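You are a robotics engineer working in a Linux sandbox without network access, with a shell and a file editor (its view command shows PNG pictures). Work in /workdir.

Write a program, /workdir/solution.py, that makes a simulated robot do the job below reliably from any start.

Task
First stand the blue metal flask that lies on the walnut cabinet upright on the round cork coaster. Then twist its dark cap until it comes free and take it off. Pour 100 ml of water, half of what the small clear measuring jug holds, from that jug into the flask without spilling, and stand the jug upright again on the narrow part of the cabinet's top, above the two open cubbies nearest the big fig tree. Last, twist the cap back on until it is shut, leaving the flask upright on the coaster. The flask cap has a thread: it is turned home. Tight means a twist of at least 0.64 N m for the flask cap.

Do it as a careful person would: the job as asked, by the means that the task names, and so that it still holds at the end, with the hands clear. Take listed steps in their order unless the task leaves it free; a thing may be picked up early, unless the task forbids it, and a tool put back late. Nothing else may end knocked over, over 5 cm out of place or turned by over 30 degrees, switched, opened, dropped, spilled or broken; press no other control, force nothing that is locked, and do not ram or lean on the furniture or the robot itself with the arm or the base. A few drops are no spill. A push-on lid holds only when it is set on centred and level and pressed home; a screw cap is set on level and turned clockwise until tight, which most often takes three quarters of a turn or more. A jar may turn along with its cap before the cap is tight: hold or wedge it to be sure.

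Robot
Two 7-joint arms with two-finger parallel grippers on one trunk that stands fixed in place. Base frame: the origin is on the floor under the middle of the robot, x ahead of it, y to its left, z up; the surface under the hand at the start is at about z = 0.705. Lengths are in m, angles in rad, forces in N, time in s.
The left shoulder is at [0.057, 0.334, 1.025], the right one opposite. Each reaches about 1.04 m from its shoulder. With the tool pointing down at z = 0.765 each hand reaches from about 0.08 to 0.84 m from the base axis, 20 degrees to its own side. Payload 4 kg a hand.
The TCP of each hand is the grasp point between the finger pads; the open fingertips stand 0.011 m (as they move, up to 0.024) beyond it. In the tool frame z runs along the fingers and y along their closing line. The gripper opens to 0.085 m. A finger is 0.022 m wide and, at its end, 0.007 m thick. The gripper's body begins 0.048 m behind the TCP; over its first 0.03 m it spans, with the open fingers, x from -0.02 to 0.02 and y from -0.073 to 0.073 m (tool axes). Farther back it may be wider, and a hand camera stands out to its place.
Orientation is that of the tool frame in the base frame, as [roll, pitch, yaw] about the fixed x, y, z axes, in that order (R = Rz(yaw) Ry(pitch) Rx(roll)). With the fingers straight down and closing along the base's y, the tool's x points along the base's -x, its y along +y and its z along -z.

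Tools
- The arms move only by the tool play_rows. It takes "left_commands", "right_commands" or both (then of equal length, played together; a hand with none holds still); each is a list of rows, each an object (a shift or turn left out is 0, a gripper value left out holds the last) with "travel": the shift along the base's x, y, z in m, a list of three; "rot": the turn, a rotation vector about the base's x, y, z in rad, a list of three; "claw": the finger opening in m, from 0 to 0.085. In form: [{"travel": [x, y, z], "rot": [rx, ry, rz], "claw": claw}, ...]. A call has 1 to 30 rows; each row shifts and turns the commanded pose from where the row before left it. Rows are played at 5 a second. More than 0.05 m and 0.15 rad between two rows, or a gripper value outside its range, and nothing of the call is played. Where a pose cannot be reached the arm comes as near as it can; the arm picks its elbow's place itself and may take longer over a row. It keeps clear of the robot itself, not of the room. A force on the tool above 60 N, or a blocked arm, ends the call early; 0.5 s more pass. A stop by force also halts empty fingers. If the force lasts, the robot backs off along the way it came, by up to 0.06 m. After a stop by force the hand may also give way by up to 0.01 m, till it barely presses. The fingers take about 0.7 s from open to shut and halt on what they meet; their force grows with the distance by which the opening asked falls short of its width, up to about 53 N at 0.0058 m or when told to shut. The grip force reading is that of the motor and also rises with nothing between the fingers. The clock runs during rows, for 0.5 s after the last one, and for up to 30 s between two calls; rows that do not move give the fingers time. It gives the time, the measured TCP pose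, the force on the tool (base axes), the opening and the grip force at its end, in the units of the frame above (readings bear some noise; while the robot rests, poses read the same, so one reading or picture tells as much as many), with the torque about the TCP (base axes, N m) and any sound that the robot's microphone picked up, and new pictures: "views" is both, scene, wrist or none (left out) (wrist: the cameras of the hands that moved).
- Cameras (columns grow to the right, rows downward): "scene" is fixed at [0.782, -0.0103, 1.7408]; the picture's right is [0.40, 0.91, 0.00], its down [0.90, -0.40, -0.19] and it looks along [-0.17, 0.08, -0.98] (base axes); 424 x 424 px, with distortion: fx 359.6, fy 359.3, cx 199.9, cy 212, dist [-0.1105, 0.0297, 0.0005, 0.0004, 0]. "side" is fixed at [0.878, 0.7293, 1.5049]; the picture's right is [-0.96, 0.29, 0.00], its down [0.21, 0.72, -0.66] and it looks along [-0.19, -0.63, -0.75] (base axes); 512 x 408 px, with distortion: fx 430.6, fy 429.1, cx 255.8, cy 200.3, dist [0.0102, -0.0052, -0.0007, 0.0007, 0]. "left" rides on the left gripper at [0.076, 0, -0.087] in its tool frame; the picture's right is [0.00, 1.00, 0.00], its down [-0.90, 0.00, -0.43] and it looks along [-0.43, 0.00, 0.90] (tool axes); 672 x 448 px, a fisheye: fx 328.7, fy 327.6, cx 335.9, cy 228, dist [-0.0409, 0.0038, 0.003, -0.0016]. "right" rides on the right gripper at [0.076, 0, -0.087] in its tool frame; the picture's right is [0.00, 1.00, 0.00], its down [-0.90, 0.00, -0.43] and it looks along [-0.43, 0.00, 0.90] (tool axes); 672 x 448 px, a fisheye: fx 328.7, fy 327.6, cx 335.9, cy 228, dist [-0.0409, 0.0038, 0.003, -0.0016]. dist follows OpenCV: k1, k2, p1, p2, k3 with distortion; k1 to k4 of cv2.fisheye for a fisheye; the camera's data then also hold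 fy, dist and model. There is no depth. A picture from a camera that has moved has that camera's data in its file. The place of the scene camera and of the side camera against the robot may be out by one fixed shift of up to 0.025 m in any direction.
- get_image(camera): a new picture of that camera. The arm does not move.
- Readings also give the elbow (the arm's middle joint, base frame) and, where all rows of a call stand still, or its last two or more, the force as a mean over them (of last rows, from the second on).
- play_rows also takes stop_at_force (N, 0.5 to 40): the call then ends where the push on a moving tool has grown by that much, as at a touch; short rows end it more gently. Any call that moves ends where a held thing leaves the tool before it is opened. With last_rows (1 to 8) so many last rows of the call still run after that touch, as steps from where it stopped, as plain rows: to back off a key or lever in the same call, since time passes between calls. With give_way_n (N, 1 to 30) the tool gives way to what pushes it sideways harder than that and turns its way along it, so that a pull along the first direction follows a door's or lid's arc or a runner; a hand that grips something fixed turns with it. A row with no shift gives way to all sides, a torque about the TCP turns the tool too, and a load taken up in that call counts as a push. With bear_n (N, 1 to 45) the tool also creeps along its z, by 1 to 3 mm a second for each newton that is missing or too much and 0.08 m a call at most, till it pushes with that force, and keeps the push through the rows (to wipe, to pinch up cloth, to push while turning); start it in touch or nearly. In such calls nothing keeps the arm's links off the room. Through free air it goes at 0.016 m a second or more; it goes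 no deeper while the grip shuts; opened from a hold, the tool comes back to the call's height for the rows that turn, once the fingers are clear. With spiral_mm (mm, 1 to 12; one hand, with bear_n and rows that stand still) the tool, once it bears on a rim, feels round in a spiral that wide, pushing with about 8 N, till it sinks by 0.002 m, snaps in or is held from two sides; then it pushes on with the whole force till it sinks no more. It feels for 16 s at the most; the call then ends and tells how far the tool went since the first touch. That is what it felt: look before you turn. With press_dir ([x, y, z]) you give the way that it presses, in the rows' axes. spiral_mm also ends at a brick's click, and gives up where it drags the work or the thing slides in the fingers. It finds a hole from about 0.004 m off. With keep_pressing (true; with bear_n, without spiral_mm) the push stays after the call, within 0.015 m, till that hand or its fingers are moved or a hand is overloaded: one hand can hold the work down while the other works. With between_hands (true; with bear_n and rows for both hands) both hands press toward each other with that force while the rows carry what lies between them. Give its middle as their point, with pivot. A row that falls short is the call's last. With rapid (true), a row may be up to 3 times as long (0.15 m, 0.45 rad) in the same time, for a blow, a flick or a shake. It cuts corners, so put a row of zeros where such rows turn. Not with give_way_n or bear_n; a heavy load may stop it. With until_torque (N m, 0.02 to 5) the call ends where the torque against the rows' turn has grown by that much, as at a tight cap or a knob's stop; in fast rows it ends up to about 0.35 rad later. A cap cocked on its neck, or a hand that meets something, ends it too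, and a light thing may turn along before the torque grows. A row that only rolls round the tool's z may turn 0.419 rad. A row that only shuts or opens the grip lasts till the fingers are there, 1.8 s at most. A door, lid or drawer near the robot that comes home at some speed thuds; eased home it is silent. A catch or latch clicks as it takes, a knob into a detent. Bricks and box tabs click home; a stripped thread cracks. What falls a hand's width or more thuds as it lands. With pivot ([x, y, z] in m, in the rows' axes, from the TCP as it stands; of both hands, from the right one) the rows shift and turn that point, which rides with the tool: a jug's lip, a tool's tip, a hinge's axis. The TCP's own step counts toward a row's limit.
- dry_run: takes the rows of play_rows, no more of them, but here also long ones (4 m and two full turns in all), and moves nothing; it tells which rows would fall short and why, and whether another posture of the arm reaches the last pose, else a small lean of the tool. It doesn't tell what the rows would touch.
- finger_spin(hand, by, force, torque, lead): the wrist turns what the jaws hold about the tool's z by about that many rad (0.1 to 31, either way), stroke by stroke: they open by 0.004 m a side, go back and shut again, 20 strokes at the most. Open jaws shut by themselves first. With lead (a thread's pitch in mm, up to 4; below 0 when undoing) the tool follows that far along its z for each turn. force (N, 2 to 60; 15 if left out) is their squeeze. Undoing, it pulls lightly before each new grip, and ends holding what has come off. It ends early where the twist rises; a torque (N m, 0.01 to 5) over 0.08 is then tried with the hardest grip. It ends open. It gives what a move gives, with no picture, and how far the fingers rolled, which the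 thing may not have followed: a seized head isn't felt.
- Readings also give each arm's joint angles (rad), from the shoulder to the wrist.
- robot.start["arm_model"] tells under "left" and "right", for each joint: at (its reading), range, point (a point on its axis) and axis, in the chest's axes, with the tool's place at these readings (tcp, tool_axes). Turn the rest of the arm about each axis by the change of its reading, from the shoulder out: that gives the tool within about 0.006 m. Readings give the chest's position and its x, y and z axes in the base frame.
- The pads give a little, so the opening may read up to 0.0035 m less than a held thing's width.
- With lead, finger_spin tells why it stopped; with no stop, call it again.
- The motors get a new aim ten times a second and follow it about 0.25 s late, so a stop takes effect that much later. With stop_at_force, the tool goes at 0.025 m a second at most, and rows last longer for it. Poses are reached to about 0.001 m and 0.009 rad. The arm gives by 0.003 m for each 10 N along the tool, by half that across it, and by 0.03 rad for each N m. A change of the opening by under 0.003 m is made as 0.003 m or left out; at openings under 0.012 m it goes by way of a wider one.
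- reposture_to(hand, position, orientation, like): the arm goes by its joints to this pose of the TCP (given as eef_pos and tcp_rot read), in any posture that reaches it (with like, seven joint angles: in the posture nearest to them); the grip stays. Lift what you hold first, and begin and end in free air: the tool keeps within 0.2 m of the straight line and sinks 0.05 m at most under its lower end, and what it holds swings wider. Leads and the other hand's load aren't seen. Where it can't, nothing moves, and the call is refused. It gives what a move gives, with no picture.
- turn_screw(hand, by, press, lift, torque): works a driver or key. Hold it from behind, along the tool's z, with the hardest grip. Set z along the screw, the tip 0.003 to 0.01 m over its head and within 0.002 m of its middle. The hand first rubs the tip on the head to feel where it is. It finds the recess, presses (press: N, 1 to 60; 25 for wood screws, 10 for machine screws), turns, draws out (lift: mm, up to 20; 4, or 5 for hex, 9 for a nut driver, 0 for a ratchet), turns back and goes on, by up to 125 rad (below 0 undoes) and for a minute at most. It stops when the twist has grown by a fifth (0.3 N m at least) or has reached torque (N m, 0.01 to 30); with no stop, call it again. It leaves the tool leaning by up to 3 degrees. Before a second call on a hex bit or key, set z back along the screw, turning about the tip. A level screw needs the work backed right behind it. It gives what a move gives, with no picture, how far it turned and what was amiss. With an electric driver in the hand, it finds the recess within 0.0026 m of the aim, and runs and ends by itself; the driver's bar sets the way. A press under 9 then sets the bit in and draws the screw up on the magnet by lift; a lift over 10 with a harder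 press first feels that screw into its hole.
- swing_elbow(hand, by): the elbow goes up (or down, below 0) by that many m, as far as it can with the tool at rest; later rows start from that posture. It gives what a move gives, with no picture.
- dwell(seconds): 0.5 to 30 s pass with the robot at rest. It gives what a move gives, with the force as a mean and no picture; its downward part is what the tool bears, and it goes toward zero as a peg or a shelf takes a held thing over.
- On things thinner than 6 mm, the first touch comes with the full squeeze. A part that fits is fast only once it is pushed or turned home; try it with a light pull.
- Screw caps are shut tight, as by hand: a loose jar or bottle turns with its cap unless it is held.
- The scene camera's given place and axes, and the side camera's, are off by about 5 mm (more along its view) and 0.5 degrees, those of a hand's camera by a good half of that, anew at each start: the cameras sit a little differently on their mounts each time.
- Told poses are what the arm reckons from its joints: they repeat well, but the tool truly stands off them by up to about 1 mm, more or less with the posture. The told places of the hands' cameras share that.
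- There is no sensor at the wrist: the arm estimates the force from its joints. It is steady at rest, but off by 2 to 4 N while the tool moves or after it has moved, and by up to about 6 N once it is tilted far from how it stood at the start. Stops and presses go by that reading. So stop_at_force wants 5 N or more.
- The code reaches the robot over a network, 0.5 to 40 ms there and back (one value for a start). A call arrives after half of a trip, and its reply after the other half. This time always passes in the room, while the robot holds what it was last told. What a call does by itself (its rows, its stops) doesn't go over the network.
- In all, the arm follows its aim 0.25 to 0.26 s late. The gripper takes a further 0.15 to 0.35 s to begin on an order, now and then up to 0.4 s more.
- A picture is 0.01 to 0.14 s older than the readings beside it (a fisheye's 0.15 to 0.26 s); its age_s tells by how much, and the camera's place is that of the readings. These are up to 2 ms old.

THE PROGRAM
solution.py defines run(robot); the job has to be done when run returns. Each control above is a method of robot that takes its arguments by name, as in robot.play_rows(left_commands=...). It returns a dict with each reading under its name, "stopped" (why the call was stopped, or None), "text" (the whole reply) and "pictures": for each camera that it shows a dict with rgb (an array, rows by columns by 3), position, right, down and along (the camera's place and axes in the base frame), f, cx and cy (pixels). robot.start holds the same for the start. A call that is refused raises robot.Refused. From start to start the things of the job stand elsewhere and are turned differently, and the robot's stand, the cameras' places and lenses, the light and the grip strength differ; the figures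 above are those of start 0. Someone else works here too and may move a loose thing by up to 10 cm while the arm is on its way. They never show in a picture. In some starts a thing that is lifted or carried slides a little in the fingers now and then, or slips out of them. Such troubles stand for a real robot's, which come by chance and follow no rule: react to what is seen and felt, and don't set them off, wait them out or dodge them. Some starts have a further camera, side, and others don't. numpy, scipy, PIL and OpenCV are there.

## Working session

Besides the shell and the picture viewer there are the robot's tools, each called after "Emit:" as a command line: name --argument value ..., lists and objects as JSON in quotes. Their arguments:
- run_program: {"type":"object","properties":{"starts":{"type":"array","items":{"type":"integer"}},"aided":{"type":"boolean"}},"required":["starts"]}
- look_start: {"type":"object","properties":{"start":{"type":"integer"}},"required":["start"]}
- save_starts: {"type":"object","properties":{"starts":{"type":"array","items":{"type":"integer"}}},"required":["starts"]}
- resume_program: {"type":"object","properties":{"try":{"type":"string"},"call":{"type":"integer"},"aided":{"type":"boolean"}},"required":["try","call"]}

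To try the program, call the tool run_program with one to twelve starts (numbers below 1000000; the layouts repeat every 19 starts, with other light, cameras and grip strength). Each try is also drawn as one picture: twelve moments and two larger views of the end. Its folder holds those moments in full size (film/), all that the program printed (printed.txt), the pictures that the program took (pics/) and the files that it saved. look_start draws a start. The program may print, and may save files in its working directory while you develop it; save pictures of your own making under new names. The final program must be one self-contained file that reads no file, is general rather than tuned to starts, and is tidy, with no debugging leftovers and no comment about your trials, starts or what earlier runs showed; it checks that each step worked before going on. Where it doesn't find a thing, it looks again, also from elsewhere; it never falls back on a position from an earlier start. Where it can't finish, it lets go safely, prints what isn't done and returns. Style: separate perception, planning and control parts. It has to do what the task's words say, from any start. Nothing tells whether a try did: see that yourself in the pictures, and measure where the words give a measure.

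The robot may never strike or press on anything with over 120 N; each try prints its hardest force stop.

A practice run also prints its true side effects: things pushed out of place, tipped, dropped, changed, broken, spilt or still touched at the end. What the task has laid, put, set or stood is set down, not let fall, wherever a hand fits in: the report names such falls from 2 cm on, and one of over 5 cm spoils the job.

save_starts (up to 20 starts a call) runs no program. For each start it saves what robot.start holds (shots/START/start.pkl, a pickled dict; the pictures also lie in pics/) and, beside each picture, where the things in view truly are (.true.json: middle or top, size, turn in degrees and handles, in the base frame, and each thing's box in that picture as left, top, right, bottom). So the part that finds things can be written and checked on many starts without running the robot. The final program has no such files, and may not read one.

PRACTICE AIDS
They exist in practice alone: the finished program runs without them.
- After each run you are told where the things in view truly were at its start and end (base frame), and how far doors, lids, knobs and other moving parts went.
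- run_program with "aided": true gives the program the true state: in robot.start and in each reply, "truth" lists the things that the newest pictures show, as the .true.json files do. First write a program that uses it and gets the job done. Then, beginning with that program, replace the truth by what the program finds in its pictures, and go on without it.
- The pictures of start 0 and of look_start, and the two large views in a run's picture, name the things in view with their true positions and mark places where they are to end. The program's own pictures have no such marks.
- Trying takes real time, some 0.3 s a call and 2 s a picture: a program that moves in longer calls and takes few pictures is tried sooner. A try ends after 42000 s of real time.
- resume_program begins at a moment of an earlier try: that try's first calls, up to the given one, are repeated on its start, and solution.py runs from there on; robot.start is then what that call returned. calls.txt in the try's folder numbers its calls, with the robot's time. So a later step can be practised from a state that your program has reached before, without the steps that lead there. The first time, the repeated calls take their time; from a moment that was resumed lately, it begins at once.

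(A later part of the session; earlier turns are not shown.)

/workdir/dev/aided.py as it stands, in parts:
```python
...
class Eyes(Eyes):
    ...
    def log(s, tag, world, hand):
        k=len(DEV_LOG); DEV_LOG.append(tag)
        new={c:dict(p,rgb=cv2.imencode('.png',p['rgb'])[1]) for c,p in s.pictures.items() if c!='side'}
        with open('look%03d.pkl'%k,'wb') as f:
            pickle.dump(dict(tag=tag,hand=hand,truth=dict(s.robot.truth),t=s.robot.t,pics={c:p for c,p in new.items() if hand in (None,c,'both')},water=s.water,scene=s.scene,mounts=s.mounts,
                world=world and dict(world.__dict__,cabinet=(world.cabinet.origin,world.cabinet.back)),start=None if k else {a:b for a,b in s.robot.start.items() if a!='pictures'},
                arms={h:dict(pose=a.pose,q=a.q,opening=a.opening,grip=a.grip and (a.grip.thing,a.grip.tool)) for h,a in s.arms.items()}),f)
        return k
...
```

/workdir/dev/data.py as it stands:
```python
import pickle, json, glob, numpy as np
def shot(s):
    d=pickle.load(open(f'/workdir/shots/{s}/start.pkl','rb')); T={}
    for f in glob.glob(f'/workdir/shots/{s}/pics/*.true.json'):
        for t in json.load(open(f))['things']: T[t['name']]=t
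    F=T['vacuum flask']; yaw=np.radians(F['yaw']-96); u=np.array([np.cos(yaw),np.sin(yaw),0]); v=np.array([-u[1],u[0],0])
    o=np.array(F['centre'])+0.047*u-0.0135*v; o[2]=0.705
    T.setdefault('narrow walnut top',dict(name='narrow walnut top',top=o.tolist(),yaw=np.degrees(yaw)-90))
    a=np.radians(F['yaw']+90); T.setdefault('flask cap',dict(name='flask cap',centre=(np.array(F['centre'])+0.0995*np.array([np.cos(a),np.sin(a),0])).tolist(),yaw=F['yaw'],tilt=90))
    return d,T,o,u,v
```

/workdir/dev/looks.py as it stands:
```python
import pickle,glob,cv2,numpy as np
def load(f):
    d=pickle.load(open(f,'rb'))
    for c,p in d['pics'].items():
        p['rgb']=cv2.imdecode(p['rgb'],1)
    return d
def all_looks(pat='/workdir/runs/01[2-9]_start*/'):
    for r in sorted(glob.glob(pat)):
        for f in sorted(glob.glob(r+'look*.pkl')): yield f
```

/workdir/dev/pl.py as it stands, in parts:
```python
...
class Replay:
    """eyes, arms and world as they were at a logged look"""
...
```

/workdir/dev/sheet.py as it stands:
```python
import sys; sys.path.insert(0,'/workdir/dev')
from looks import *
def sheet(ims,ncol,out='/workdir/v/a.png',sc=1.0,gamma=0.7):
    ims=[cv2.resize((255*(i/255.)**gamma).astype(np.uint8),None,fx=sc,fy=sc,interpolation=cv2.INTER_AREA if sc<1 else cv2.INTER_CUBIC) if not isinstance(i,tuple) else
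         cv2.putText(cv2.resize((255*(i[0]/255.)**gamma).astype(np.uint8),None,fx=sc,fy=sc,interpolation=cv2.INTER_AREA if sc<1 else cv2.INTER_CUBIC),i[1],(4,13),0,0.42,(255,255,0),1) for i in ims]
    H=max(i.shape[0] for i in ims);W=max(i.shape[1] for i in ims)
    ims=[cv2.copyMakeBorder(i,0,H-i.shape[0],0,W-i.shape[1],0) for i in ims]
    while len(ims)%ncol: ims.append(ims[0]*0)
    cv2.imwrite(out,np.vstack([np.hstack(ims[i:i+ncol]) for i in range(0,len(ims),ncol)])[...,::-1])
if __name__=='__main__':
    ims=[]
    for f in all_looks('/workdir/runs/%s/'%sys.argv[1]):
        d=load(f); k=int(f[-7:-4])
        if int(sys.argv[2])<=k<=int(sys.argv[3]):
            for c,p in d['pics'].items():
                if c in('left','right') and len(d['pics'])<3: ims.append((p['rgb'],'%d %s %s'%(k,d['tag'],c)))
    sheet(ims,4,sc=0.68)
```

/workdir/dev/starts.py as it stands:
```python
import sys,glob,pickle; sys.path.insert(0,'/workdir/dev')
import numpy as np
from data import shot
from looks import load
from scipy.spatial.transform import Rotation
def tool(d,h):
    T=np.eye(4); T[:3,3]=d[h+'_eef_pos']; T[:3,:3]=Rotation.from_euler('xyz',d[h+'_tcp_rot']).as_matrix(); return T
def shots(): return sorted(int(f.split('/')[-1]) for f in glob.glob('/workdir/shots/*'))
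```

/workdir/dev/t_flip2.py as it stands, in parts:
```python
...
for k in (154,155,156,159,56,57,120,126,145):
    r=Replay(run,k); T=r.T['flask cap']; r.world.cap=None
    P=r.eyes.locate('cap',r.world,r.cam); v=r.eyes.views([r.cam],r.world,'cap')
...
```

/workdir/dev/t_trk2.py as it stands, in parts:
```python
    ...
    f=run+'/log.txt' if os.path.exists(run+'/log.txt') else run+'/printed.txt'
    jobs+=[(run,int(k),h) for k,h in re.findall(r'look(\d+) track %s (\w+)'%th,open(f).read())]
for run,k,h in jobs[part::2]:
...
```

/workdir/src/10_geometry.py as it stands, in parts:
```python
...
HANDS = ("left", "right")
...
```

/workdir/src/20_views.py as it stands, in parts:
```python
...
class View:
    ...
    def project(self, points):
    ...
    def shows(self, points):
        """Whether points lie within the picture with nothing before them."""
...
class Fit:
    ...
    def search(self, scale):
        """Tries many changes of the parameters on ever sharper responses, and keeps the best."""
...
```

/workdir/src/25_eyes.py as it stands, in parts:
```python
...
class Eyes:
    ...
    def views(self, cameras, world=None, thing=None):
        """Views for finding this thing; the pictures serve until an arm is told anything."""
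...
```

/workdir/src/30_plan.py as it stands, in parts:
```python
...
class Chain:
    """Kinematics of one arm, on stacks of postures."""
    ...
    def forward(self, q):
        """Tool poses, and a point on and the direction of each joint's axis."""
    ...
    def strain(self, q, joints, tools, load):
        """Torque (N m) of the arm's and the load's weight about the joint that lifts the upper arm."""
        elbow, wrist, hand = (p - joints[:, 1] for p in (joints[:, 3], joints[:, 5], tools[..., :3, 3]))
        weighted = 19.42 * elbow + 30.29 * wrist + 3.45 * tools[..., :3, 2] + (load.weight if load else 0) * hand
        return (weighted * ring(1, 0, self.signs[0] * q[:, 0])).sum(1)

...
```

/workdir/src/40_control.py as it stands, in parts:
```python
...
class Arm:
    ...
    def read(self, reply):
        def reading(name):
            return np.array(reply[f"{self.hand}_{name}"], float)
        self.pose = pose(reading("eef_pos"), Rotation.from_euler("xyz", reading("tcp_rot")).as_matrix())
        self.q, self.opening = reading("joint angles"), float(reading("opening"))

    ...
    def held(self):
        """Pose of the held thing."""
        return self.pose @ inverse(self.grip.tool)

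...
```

```bash
cd /workdir && sed -n 30,80p runs/024_start82/log.txt | cut -c1-250; cat dev/torque.py | head -40; grep -n "STEP stand_flask" -A22 runs/024_start86/log.txt | cut -c1-230 | head -40
```

```text
  #17 t39.2 play r n25 [0.757, -0.2541, 0.9808] o0.0851 F[0.9, -0.7, 0.3] M[0.09, 0.21, 0.31] q[-0.06, 0.76, 0.27, 1.67, 1.31, -1.03, -0.84] | lag[0, 1, 2]
  #18 t40.1 play r n2 [0.7561, -0.2558, 0.9785] o0.0851 F[0.8, 0.8, 1.4] M[0.01, 0.4, 0.24] q[-0.06, 0.75, 0.27, 1.69, 1.29, -1.02, -0.81] | lag[-1, 0, 0]
  #19 t45.7 play l n23 [0.7909, 0.124, 0.8309] o0.0851 F[-0.2, 0.8, 0.3] M[-0.53, 0.1, 0.13] q[0.19, 1.1, -0.4, 0.85, 0.61, 0.97, 2.44] | lag[0, -1, -1]
  look22 locate flask left ok 0.61 n142 d0.31 at [0.964, 0.142, 0.738] moved [-1, 0, 0] a0 ERR [0, 0, 0] a0 (3.8s)
  #22 t49.8 play l n12 [0.8248, 0.1282, 0.7368] o0.0851 F[-0.5, 1.6, -0.3] M[-0.49, -0.18, 0.14] q[0.21, 1.31, -0.38, 0.67, 0.62, 0.92, 2.48] | lag[0, 0, -1]
  #23 t51.7 play l n1 [0.8248, 0.1282, 0.7369] o0.0633 F[0.3, 0.5, -0.5] M[-0.34, 0.17, 0.15] q[0.2, 1.31, -0.38, 0.68, 0.62, 0.92, 2.48] | lag[0, 0, -1]
  #24 t58.4 play l n30 [0.9505, -0.0442, 0.9545] o0.0633 F[2.0, 1.0, -1.4] M[-0.16, 0.2, -0.31] q[0.18, 1.27, -0.52, 0.56, -0.0, 0.33, 0.92] | lag[0, -2, 0] HELD flask d[0, -1, -1] dt0 | flask[0.955, -0.031, 0.919] y-127 t20 cap[0.943, -0.063, 1.012]
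  #25 t59.9 play l n4 [0.9699, -0.0709, 0.95] o0.0633 F[2.2, 1.0, -0.4] M[-0.27, 0.26, -0.13] q[0.2, 1.4, -0.68, 0.43, -0.13, 0.27, 0.86] | lag[-1, -1, -5] HELD flask d[0, -1, -1] dt0 | flask[0.97, -0.07, 0.912] y-120 t0 cap[0.969, -0.07, 1.011] y-12
  #26 t61.0 play l n3 [0.9705, -0.0698, 0.947] o0.0633 F[0.9, 0.9, -1.1] M[-0.39, 0.16, 0.18] q[0.2, 1.4, -0.66, 0.41, -0.13, 0.29, 0.84] | lag[0, 0, -8] HELD flask d[0, -1, -1] dt0 | flask[0.97, -0.069, 0.909] y-120 t1 cap[0.971, -0.069, 1.008] y-12
  look23 locate jug scene ok 0.73 n174 d1.07 at [0.815, -0.168, 0.705] moved [2, 3, 0] a2 ERR [2, 2, 0] a1 (2.8s)
  look24 locate coaster scene NONE 0.16 n49 (0.2s)
  look25 locate coaster right ok 0.68 n72 d0.50 at [0.971, -0.069, 0.711] moved [0, 0, 0] a0 ERR [0, 1, 0] a0 (1.9s)
  look26 track flask left ok 0.71 n109 lean 0.6 slide [0, 0, 0] a0.1 ERR [0, 0, 0] dt-0.4 (2.7s)
  #31 t64.8 play l n5 [0.97, -0.0696, 0.9362] o0.0633 F[1.5, 1.4, -0.5] M[-0.28, 0.07, -0.02] q[0.2, 1.41, -0.67, 0.41, -0.13, 0.29, 0.86] | lag[-1, 0, -10] HELD flask d[0, 0, 0] dt0 | flask[0.969, -0.069, 0.898] y-120 t1 cap[0.971, -0.07, 0.997] y-1
  #32 t66.0 play l n3 [0.9715, -0.0701, 0.9364] o0.0633 F[1.7, -0.7, -1.3] M[-0.26, 0.07, 0.01] q[0.21, 1.42, -0.66, 0.39, -0.13, 0.3, 0.85] | lag[0, 0, -10] HELD flask d[0, 0, -1] dt0 | flask[0.97, -0.069, 0.898] y-120 t1 cap[0.972, -0.07, 0.997] y-
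  look27 track flask left ok 0.71 n109 lean 0.9 slide [0, 0, 0] a0.1 ERR [0, 0, 1] dt-0.1 (4.2s)
  #35 t70.1 play l n7 [0.9664, -0.0683, 0.8528] o0.0633 F[2.0, 1.7, 0.1] M[-0.19, 0.22, -0.12] STOP stopped in row 7 (left hand): the arm was blocked; the commanded pose is now the measured one q[0.19, 1.54, -0.77, 0.4, -0.14, 0.24, 0.99] | lag[-5, 2
Trouble: the left hand was stopped in row 7 (left hand): the arm was blocked; the commanded pose is now the measured one.
  #36 t72.2 play l n5 [0.9598, -0.0674, 0.8531] o0.0633 F[2.0, 0.9, -1.1] M[-0.29, 0.03, -0.15] STOP stopped in row 5 (left hand): the arm was blocked; the commanded pose is now the measured one q[0.19, 1.5, -0.7, 0.43, -0.14, 0.26, 0.9] | lag[-7, 1,
  #37 t74.2 play l n5 [0.9504, -0.0665, 0.8563] o0.0633 F[0.9, 0.5, -3.3] M[-0.46, -0.23, 0.06] STOP stopped in row 5 (left hand): the arm was blocked; the commanded pose is now the measured one q[0.18, 1.46, -0.66, 0.5, -0.14, 0.24, 0.85] | lag[-4, 
Trouble: the left hand was stopped in row 5 (left hand): the arm was blocked; the commanded pose is now the measured one.
  #38 t76.2 play l n5 [0.9463, -0.0657, 0.8656] o0.0633 F[1.1, 1.1, -1.9] M[-0.18, 0.01, -0.26] STOP stopped in row 5 (left hand): the arm was blocked; the commanded pose is now the measured one q[0.19, 1.43, -0.6, 0.51, -0.14, 0.29, 0.78] | lag[-4, 
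  look28 track flask left ok 0.63 n109 lean 8.4 slide [0, 0, 0] a0.2 ERR [0, 0, 0] dt0.4 (5.4s)
Trouble: the left hand finds no way to a place for the flask.
  #41 t82.9 play l n5 [0.94, -0.0645, 0.8655] o0.0633 F[-0.1, 0.8, 0.0] M[-0.16, -0.04, 0.07] STOP stopped in row 5 (left hand): the arm was blocked; the commanded pose is now the measured one q[0.2, 1.4, -0.56, 0.52, -0.14, 0.33, 0.72] | lag[-6, 1, 
  look29 track flask left ok 0.60 n109 lean 10.8 slide [0, 0, 0] a0.0 ERR [0, 0, 1] dt-0.2 (4.6s)
Trouble: the left hand finds no way to a place for the flask.
  #44 t89.6 play l n5 [0.9342, -0.0635, 0.8668] o0.0633 F[1.3, 1.7, -2.1] M[-0.33, -0.11, -0.07] STOP stopped in row 5 (left hand): the arm was blocked; the commanded pose is now the measured one q[0.21, 1.39, -0.51, 0.51, -0.14, 0.38, 0.66] | lag[-6
  look30 track flask left ok 0.63 n109 lean 12.6 slide [0, 0, 0] a0.0 ERR [-1, 0, 1] dt0.6 (4.2s)
Trouble: the left hand finds no way to a place for the flask.
  #47 t95.7 play l n5 [0.9336, -0.0631, 0.9003] o0.0633 F[2.6, 1.3, -1.6] M[-0.29, 0.16, -0.33] q[0.21, 1.34, -0.48, 0.5, -0.14, 0.43, 0.61] | lag[-1, 0, -7] HELD flask d[0, 0, 0] dt0 | flask[0.925, -0.061, 0.863] y-119 t13 cap[0.947, -0.065, 0.96] y
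  #48 t96.8 play l n3 [0.9347, -0.0635, 0.9157] o0.0633 F[1.8, 1.2, -2.8] M[-0.57, -0.06, -0.12] q[0.22, 1.32, -0.48, 0.49, -0.14, 0.44, 0.6] | lag[0, 0, 9] HELD flask d[0, 0, 0] dt0 | flask[0.926, -0.061, 0.878] y-119 t13 cap[0.947, -0.066, 0.975] y
  look31 track flask left ok 0.70 n109 lean 12.6 slide [0, 0, 0] a0.1 ERR [0, 1, 0] dt-0.4 (4.7s)
  #51 t101.2 play l n10 [0.8622, 0.0157, 0.9273] o0.0633 F[1.9, 0.5, -0.5] M[-0.11, 0.23, 0.16] q[0.18, 1.03, -0.37, 1.37, -0.23, -0.47, 0.52] | lag[0, 0, 9] HELD flask d[0, 0, 0] dt0 | flask[0.862, 0.016, 0.889] y-103 t0 cap[0.862, 0.016, 0.988] y-1
  #52 t102.4 play l n3 [0.8618, 0.0152, 0.9171] o0.0633 F[2.4, -0.9, -1.2] M[-0.25, 0.08, 0.26] q[0.17, 1.05, -0.38, 1.38, -0.22, -0.5, 0.5] | lag[0, -1, -1] HELD flask d[0, -1, 0] dt0 | flask[0.862, 0.016, 0.879] y-102 t0 cap[0.861, 0.016, 0.979] y-
  look32 track flask left ok 0.72 n109 lean 0.4 slide [0, 0, 0] a0.1 ERR [0, 1, 0] dt0.4 (3.5s)
  #55 t105.6 play l n5 [0.8626, 0.0153, 0.8789] o0.0633 F[1.1, 1.8, -1.2] M[-0.28, 0.12, -0.01] q[0.17, 1.12, -0.39, 1.36, -0.17, -0.56, 0.48] | lag[1, -1, -1] HELD flask d[0, -1, -1] dt0 | flask[0.862, 0.016, 0.841] y-102 t0 cap[0.862, 0.016, 0.94] 
  #56 t109.0 play l n14 [0.8624, 0.0157, 0.8447] o0.0633 F[1.8, 0.2, 5.2] M[-0.19, 0.62, 0.09] q[0.16, 1.19, -0.41, 1.35, -0.14, -0.6, 0.48] | lag[1, 0, 2] HELD flask d[1, 0, 0] dt0 | flask[0.862, 0.016, 0.807] y-102 t0 cap[0.862, 0.016, 0.906] y-102
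  look33 track flask left ok 0.73 n109 lean 0.2 slide [0, 0, 0] a0.1 ERR [-1, 0, 0] dt0.2 (5.2s)
  #59 t112.4 play l n1 [0.8623, 0.0158, 0.8445] o0.0851 F[1.8, 0.2, 3.4] M[-0.23, 0.53, 0.11] q[0.16, 1.19, -0.41, 1.35, -0.13, -0.6, 0.48] | lag[1, 0, 2]
  #60 t114.9 play l n10 [0.775, 0.0496, 0.877] o0.0851 F[2.7, 0.2, 0.3] M[-0.31, -0.03, 0.0] q[0.1, 1.02, -0.43, 1.74, -0.12, -0.81, 0.44] | lag[1, -1, 0]
  #61 t116.0 play r n2 [0.756, -0.2557, 0.9797] o0.0851 F[1.3, 1.4, -0.1] M[-0.12, 0.28, 0.11] q[-0.06, 0.75, 0.26, 1.69, 1.29, -1.02, -0.81] | lag[-1, 0, 1]
  #62 t120.0 play l n13 [0.8531, 0.2339, 0.9247] o0.0851 F[1.5, 1.2, 2.9] M[0.02, 0.16, -0.07] q[-0.48, 1.65, -1.6, 0.53, 0.27, 1.14, 1.53] | lag[1, 0, -1]
  look34 locate flask left ok 0.67 n123 d0.42 at [0.862, 0.016, 0.705] moved [0, 0, 0] a0 ERR [0, 0, 0] a0 (3.8s)
  look35 locate jug left ok 0.44 n111 d0.56 at [0.813, -0.171, 0.705] moved [1, 1, 0] a3 ERR [0, 0, 0] a0 (0.9s)
  look36 locate coaster scene ok 0.81 n72 d1.05 at [0.971, -0.07, 0.711] moved [0, 0, 0] a0 ERR [0, 0, 0] a0 (2.7s)
  #66 t123.9 play r n6 [0.7059, -0.1946, 0.9531] o0.0851 F[1.0, 0.0, 0.6] M[-0.06, 0.32, 0.21] q[0.47, 0.55, 0.38, 1.9, 0.77, -0.25, -0.86] | lag[0, -1, 0]
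  look37 locate jug right ok 0.56 n176 d0.39 at [0.813, -0.17, 0.705] moved [1, 1, 0] a3 ERR [0, 0, 0] a0 (3.9s)
  look38 locate coaster right ok 0.72 n72 d0.47 at [0.971, -0.07, 0.711] moved [0, -1, 0] a0 ERR [0, 0, 0] a0 (0.1s)
  #69 t128.2 play l n9 [0.7621, 0.0555, 0.9528] o0.0851 F[2.0, 2.9, 0.9] M[-0.61, 0.32, -0.08] q[0.37, 0.7, -0.0, 1.56, -0.16, -0.01, 0.16] | lag[1, 0, 0]
  look39 locate flask left ok 0.74 n121 d0.38 at [0.862, 0.016, 0.705] moved [0, 0, 0] a0 ERR [0, 0, 0] a0 (3.6s)
import sys,re,glob; sys.path.insert(0,'/workdir/dev')
from data import shot
for f in ('src/00_head','src/10_geometry','src/30_plan'): exec(open(f'/workdir/{f}.py').read())
d=shot(0)[0]; ch={h:Chain(d,h) for h in HANDS}
def tau(h,q):
    T,p,a=(x[0] for x in ch[h].forward(np.array([q])))
    S,E,W=p[1],p[3],p[5]; z=T[:3,2]; u=unit(E-S); f=unit(W-E)
    M=[(1.1636,S+0.0996*u),(1.1636,S+0.328*u),(0.93,E+0.0755*f),(0.678,E+0.272*f),(0.678,W+0.0455*z),(0.5,W+0.136*z),(1.1,W+0.23*z)]
    lev=lambda x,j: np.cross(x-p[j],-UP)@a[j]
    return [sum(9.81*m*lev(x,j) for m,x in M[k:]) for j,k in ((1,0),(2,1),(3,2),(4,3),(5,4))],[lev(T[:3,3],j) for j in (1,2,3,4,5)]
if __name__=='__main__':
  for f in sorted(glob.glob('/workdir/runs/01[23]*/printed.txt')):
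    L=open(f).read().splitlines()
    for i,l in enumerate(L):
        if l.startswith('pull'):
            w,df,lag=map(float,l.split()[1:]); m=L[i-1]; h='left' if ' play l' in m else 'right'
            q=eval(re.search(r' q(\[.*?\])',m)[1]); F=eval(re.search(r' F(\[.*?\])',m)[1]); t,lv=tau(h,q)
            print(f[14:25],h[0],'tg %.1f lever %.2f dF %.1f F %.1f tot %.1f / %.1f lag %.1f w %.1f'%(t[0],lv[0],df,F[2],t[0]-df*lv[0],t[0]-F[2]*lv[0],lag*1e3,w*1e3),np.round(t[1:],1))
28:STEP stand_flask worker right t26
29-  #16 t36.3 play r n25 [0.7524, -0.2022, 0.9788] o0.0853 F[-1.9, 1.0, -0.8] M[0.23, -0.02, 0.04] q[-0.23, 0.76, -0.12, 1.66, -1.73, 0.8, 2.38] | lag[-1, 0, 0]
30-  #17 t42.9 repo l n0 [0.8102, -0.1149, 1.063] o0.0853 F[-0.5, -1.1, 0.2] M[0.1, -0.02, 0.27] q[-0.04, 1.17, -1.08, 0.88, 0.06, 0.46, 1.48] |
31-  #18 t47.5 repo l n0 [0.9346, 0.0037, 1.0738] o0.0853 F[0.0, -0.4, -0.7] M[-0.13, -0.13, 0.25] q[-0.06, 1.23, -1.19, 1.0, -0.76, -0.44, 0.15] |
32-  #19 t51.9 repo l n0 [0.7408, 0.1249, 0.832] o0.0853 F[1.7, -1.4, -0.2] M[0.2, 0.2, 0.13] q[-0.09, 1.31, -1.35, 1.11, -1.59, -1.34, -1.12] |
33-  look22 locate flask left ok 0.61 n142 d0.31 at [0.913, 0.141, 0.738] moved [0, 0, 0] a0 ERR [-1, 0, 0] a1 (3.6s)
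34-  #22 t56.0 play l n12 [0.7746, 0.1278, 0.7378] o0.0853 F[0.4, -1.8, -0.5] M[0.15, 0.07, 0.29] q[-0.05, 1.46, -1.29, 0.99, -1.51, -1.22, -1.07] | lag[1, 0, 0]
35-  #23 t57.9 play l n1 [0.7745, 0.1283, 0.7383] o0.0632 F[-0.1, -1.1, 0.8] M[0.23, 0.18, 0.18] q[-0.05, 1.46, -1.29, 0.99, -1.51, -1.22, -1.07] | lag[0, 0, 0]
36-  #24 t64.9 play l n30 [0.8936, 0.0422, 0.9543] o0.0632 F[-0.1, -1.9, -4.2] M[0.12, -0.1, 0.48] q[-0.04, 1.28, -1.3, 0.98, -1.29, -0.81, 1.1] | lag[0, 0, -1] HELD flask d[0, 0, 0] dt0 | flask[0.886, 0.01, 0.934] y-44 t59 cap[0.
37-  #25 t67.7 play l n11 [0.9544, -0.0026, 0.9548] o0.0632 F[-0.6, -0.5, -2.0] M[-0.07, 0.0, 0.43] q[0.05, 1.33, -1.02, 0.87, -0.86, -0.43, 1.76] | lag[1, -1, 0] HELD flask d[0, 0, 1] dt0 | flask[0.955, -0.003, 0.916] y-101 t0 ca
38-  look23 locate jug scene ok 0.65 n174 d1.03 at [0.877, -0.18, 0.705] moved [0, 1, 0] a0 ERR [-1, 0, 0] a0 (2.6s)
39-  look24 locate coaster scene ok 0.73 n40 d1.05 at [0.955, -0.001, 0.711] moved [2, 0, 0] a0 ERR [-2, 1, 0] a0 (0.0s)
40-  look25 locate coaster right ok 0.75 n72 d0.50 at [0.958, 0.0, 0.711] moved [4, 1, 0] a0 ERR [1, 2, 0] a0 (1.7s)
41-  look26 track flask left ok 0.66 n110 lean 0.2 slide [0, 0, 1] a0.1 ERR [-1, 0, 0] dt0.2 (2.3s)
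42-  #30 t70.8 play l n2 [0.9533, -0.0016, 0.9532] o0.0632 F[-0.2, -0.3, -3.4] M[0.02, -0.13, 0.44] q[0.04, 1.34, -1.03, 0.88, -0.84, -0.44, 1.74] | lag[0, -1, -1] HELD flask d[1, 0, 0] dt0 | flask[0.954, -0.002, 0.915] y-101 t0 c
43-  look27 track flask left ok 0.66 n110 lean 0.2 slide [0, 0, 0] a0.0 ERR [0, -1, 0] dt0.2 (4.5s)
44-  #33 t74.6 play l n8 [0.9536, -0.002, 0.8864] o0.0632 F[-0.7, -1.9, -4.5] M[-0.03, -0.15, 0.62] q[0.04, 1.46, -1.07, 0.88, -0.6, -0.45, 1.6] | lag[1, -1, 0] HELD flask d[0, 1, 0] dt0 | flask[0.954, -0.003, 0.848] y-101 t0 cap[
45-  #34 t77.9 play l n14 [0.9534, -0.0025, 0.8513] o0.0632 F[-1.3, -2.4, -0.8] M[0.11, -0.38, 0.62] q[0.04, 1.52, -1.08, 0.86, -0.5, -0.45, 1.53] | lag[1, -2, 2] HELD flask d[1, 0, 0] dt0 | flask[0.954, -0.003, 0.813] y-101 t0 ca
46-  look28 track flask left ok 0.66 n110 lean 0.2 slide [0, 0, 0] a0.0 ERR [-1, 0, 1] dt0.2 (4.5s)
47-  #37 t81.2 play l n1 [0.9533, -0.0024, 0.851] o0.0853 F[-0.5, -2.5, -2.1] M[0.11, -0.28, 0.71] q[0.04, 1.52, -1.08, 0.86, -0.49, -0.45, 1.52] | lag[0, -2, 2] flask[0.954, -0.003, 0.812] y-101 t0
48-  #38 t83.7 play l n10 [0.8653, 0.031, 0.8838] o0.0853 F[1.3, -1.5, -0.7] M[0.08, -0.04, 0.25] q[-0.15, 1.41, -1.15, 1.36, -0.37, -0.73, 1.4] | lag[1, -1, 0]
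49-  look29 locate flask left ok 0.68 n121 d0.31 at [0.954, -0.003, 0.711] moved [0, 0, 0] a0 ERR [0, 0, 0] a0 (3.5s)
50-  look30 locate coaster left ok 0.65 n45 d0.31 at [0.957, -0.001, 0.711] moved [4, 0, 0] a0 ERR [0, 1, 0] a0 (0.1s)
```

```bash
cd /workdir && cat > /tmp/c.py <<'E'
exec(open('/workdir/dev/pl.py').read())
import re
d=shot(0)[0]; ch={h:Chain(d,h) for h in HANDS}
class L: weight=4.0
rows=[]
for f in sorted(glob.glob('runs/02[1-4]*/log.txt')):
    prev={}
    for l in open(f):
        m=re.search(r'#(\d+) t\S+ play (\w) n(\d+) (\[.*?\]) .*? q(\[.*?\]) \| lag(\[.*?\])',l)
        if not m: continue
        h='left' if m[2]=='l' else 'right'; q=np.array([eval(m[5])]); T,j,_=ch[h].forward(q); held=re.search(r'HELD (\w+)',l); held=held and held[1]
        s=ch[h].strain(q,j,T,L if held in('flask','jug') else None)[0]; lag=eval(m[6]); dq=q[0,1]-prev.get(h,q[0,1]); prev[h]=q[0,1]
        if s>33.6: rows.append((f[5:16],m[1],h[0],held,round(s,1),'dq2 %.2f'%dq,lag,'STOP' if 'STOP' in l else ''))
for r in rows: print(*r)
E
python3 /tmp/c.py | head -120
```

```text
021_start63 25 l flask 35.3 dq2 -0.04 [1, 0, -2] 
021_start63 26 l flask 36.3 dq2 0.13 [1, 1, -6] 
021_start63 27 l flask 36.2 dq2 0.00 [-1, -1, -12] 
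021_start63 32 l flask 36.1 dq2 0.00 [-1, 0, -2] 
021_start63 33 l flask 36.2 dq2 0.00 [0, 0, 0] 
021_start63 36 l flask 36.2 dq2 0.08 [0, 0, 5] 
021_start63 37 l flask 36.3 dq2 0.02 [1, 1, 2] 
021_start63 38 l flask 36.3 dq2 0.07 [1, 1, 1] 
021_start63 204 l jug 34.0 dq2 0.06 [-1, 0, 0] 
021_start63 216 l jug 33.7 dq2 0.07 [0, 0, 1] 
021_start67 23 l flask 33.7 dq2 0.04 [-1, -2, 0] 
021_start67 24 l flask 33.7 dq2 0.00 [0, 0, 0] 
021_start67 32 l flask 33.7 dq2 0.12 [0, 0, 0] 
021_start67 33 l flask 33.8 dq2 0.07 [0, 0, -2] 
022_start62 178 r jug 35.2 dq2 0.16 [0, -1, -1] 
022_start62 182 r jug 35.4 dq2 0.08 [0, 0, 0] 
022_start62 183 r jug 35.5 dq2 0.05 [0, 0, 3] 
022_start63 20 l flask 35.3 dq2 -0.03 [1, 1, 0] 
022_start63 21 l flask 36.3 dq2 0.13 [0, -1, -6] 
022_start63 22 l flask 36.3 dq2 0.00 [0, 1, -8] 
022_start63 27 l flask 36.1 dq2 -0.02 [1, 1, 6] 
022_start63 28 l flask 36.1 dq2 0.01 [0, 0, 0] 
022_start63 31 l flask 36.1 dq2 0.11 [-1, 0, -5] 
022_start63 32 l flask 36.2 dq2 0.00 [-1, 0, -6] 
022_start63 33 l flask 36.3 dq2 0.06 [1, -1, 4] 
022_start63 209 l jug 34.0 dq2 0.05 [0, -1, 0] 
022_start63 216 l jug 33.8 dq2 0.04 [0, -1, 0] 
022_start67 29 l flask 33.6 dq2 0.05 [-1, 1, -1] 
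022_start67 30 l flask 33.6 dq2 0.01 [0, 0, 1] 
022_start67 39 l flask 33.7 dq2 0.12 [0, -1, -1] 
022_start67 40 l flask 33.7 dq2 0.07 [0, -1, -1] 
023_start77 202 r jug 34.1 dq2 0.39 [0, 1, -1] 
023_start77 203 r jug 34.2 dq2 0.10 [0, 2, 2] 
024_start82 24 l flask 35.4 dq2 -0.04 [0, -2, 0] 
024_start82 25 l flask 36.4 dq2 0.13 [-1, -1, -5] 
024_start82 26 l flask 36.5 dq2 0.00 [0, 0, -8] 
024_start82 31 l flask 36.5 dq2 0.01 [-1, 0, -10] 
024_start82 32 l flask 36.5 dq2 0.01 [0, 0, -10] 
024_start82 35 l flask 36.4 dq2 0.12 [-5, 2, -33] STOP
024_start82 36 l flask 36.3 dq2 -0.04 [-7, 1, -40] STOP
024_start82 37 l flask 36.0 dq2 -0.04 [-4, 1, -27] STOP
024_start82 38 l flask 35.9 dq2 -0.03 [-4, 1, -31] STOP
024_start82 41 l flask 35.7 dq2 -0.03 [-6, 1, -40] STOP
024_start82 44 l flask 35.7 dq2 -0.01 [-6, 1, -39] STOP
024_start82 47 l flask 35.7 dq2 -0.05 [-1, 0, -7] 
024_start82 48 l flask 35.7 dq2 -0.02 [0, 0, 9] 
024_start82 85 r flask 35.0 dq2 0.18 [0, -1, 0] 
024_start82 88 r flask 35.1 dq2 0.01 [0, 0, 1] 
024_start82 89 r flask 35.2 dq2 0.06 [0, 0, 2] 
024_start82 233 l jug 33.6 dq2 -0.04 [0, 0, 0] 
024_start82 267 l jug 34.0 dq2 0.05 [-1, 0, -1] 
024_start82 277 l jug 33.8 dq2 -0.06 [0, 0, 1] 
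024_start82 279 l jug 34.0 dq2 0.13 [0, 0, 0] 
024_start86 25 l flask 33.8 dq2 0.05 [1, -1, 0] 
024_start86 30 l flask 33.8 dq2 0.01 [0, -1, -1] 
024_start86 33 l flask 33.9 dq2 0.12 [1, -1, 0] 
024_start86 34 l flask 34.0 dq2 0.06 [1, -2, 2] 
```

```bash
cd /workdir && cat > /tmp/d.py <<'E'
exec(open('/workdir/dev/pl.py').read())
from PIL import Image
import re
ims=[]
for run in ('runs/024_start90','runs/024_start95','runs/024_start85'):
    L=[l for l in open(run+'/log.txt') if 'locate cap' in l]; got=[]
    for l in L:
        k=int(re.search(r'look(\d+)',l)[1]); r=Replay(run,k); T=r.T['flask cap']
        v=r.eyes.views([r.cam],r.world,'cap')[0]; c=np.array([T['centre']])
        if not v.shows(c)[0]: continue
        key=(r.cam,tuple((v.place[:3,3]/0.05).round()),T['tilt'])
        if key in got: continue
        got.append(key)
        if len(got)>12: break
        dist=np.linalg.norm(c-v.place[:3,3]); x,y=v.project(c)[0].astype(int); w=int(0.06*v.focal[0]/dist)
        im=np.pad((255*(np.clip(r.eyes.pictures[r.cam]['rgb'],0,255)/255)**0.6).astype(np.uint8),((400,400),(400,400),(0,0)))[y-w+400:y+w+400,x-w+400:x+w+400]
        im=cv2.resize(im,(200,200),interpolation=cv2.INTER_CUBIC); cv2.putText(im,'%s %d %s %.2f t%d'%(run[-2:],k,r.cam[0],dist,T['tilt']),(2,12),0,0.42,(255,255,0)); ims.append(im)
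while len(ims)%7: ims.append(0*ims[0])
Image.fromarray(np.vstack([np.hstack(ims[i:i+7]) for i in range(0,len(ims),7)])).save('v/a.png')
E
python3 /tmp/d.py
```

```text
(no output)
```

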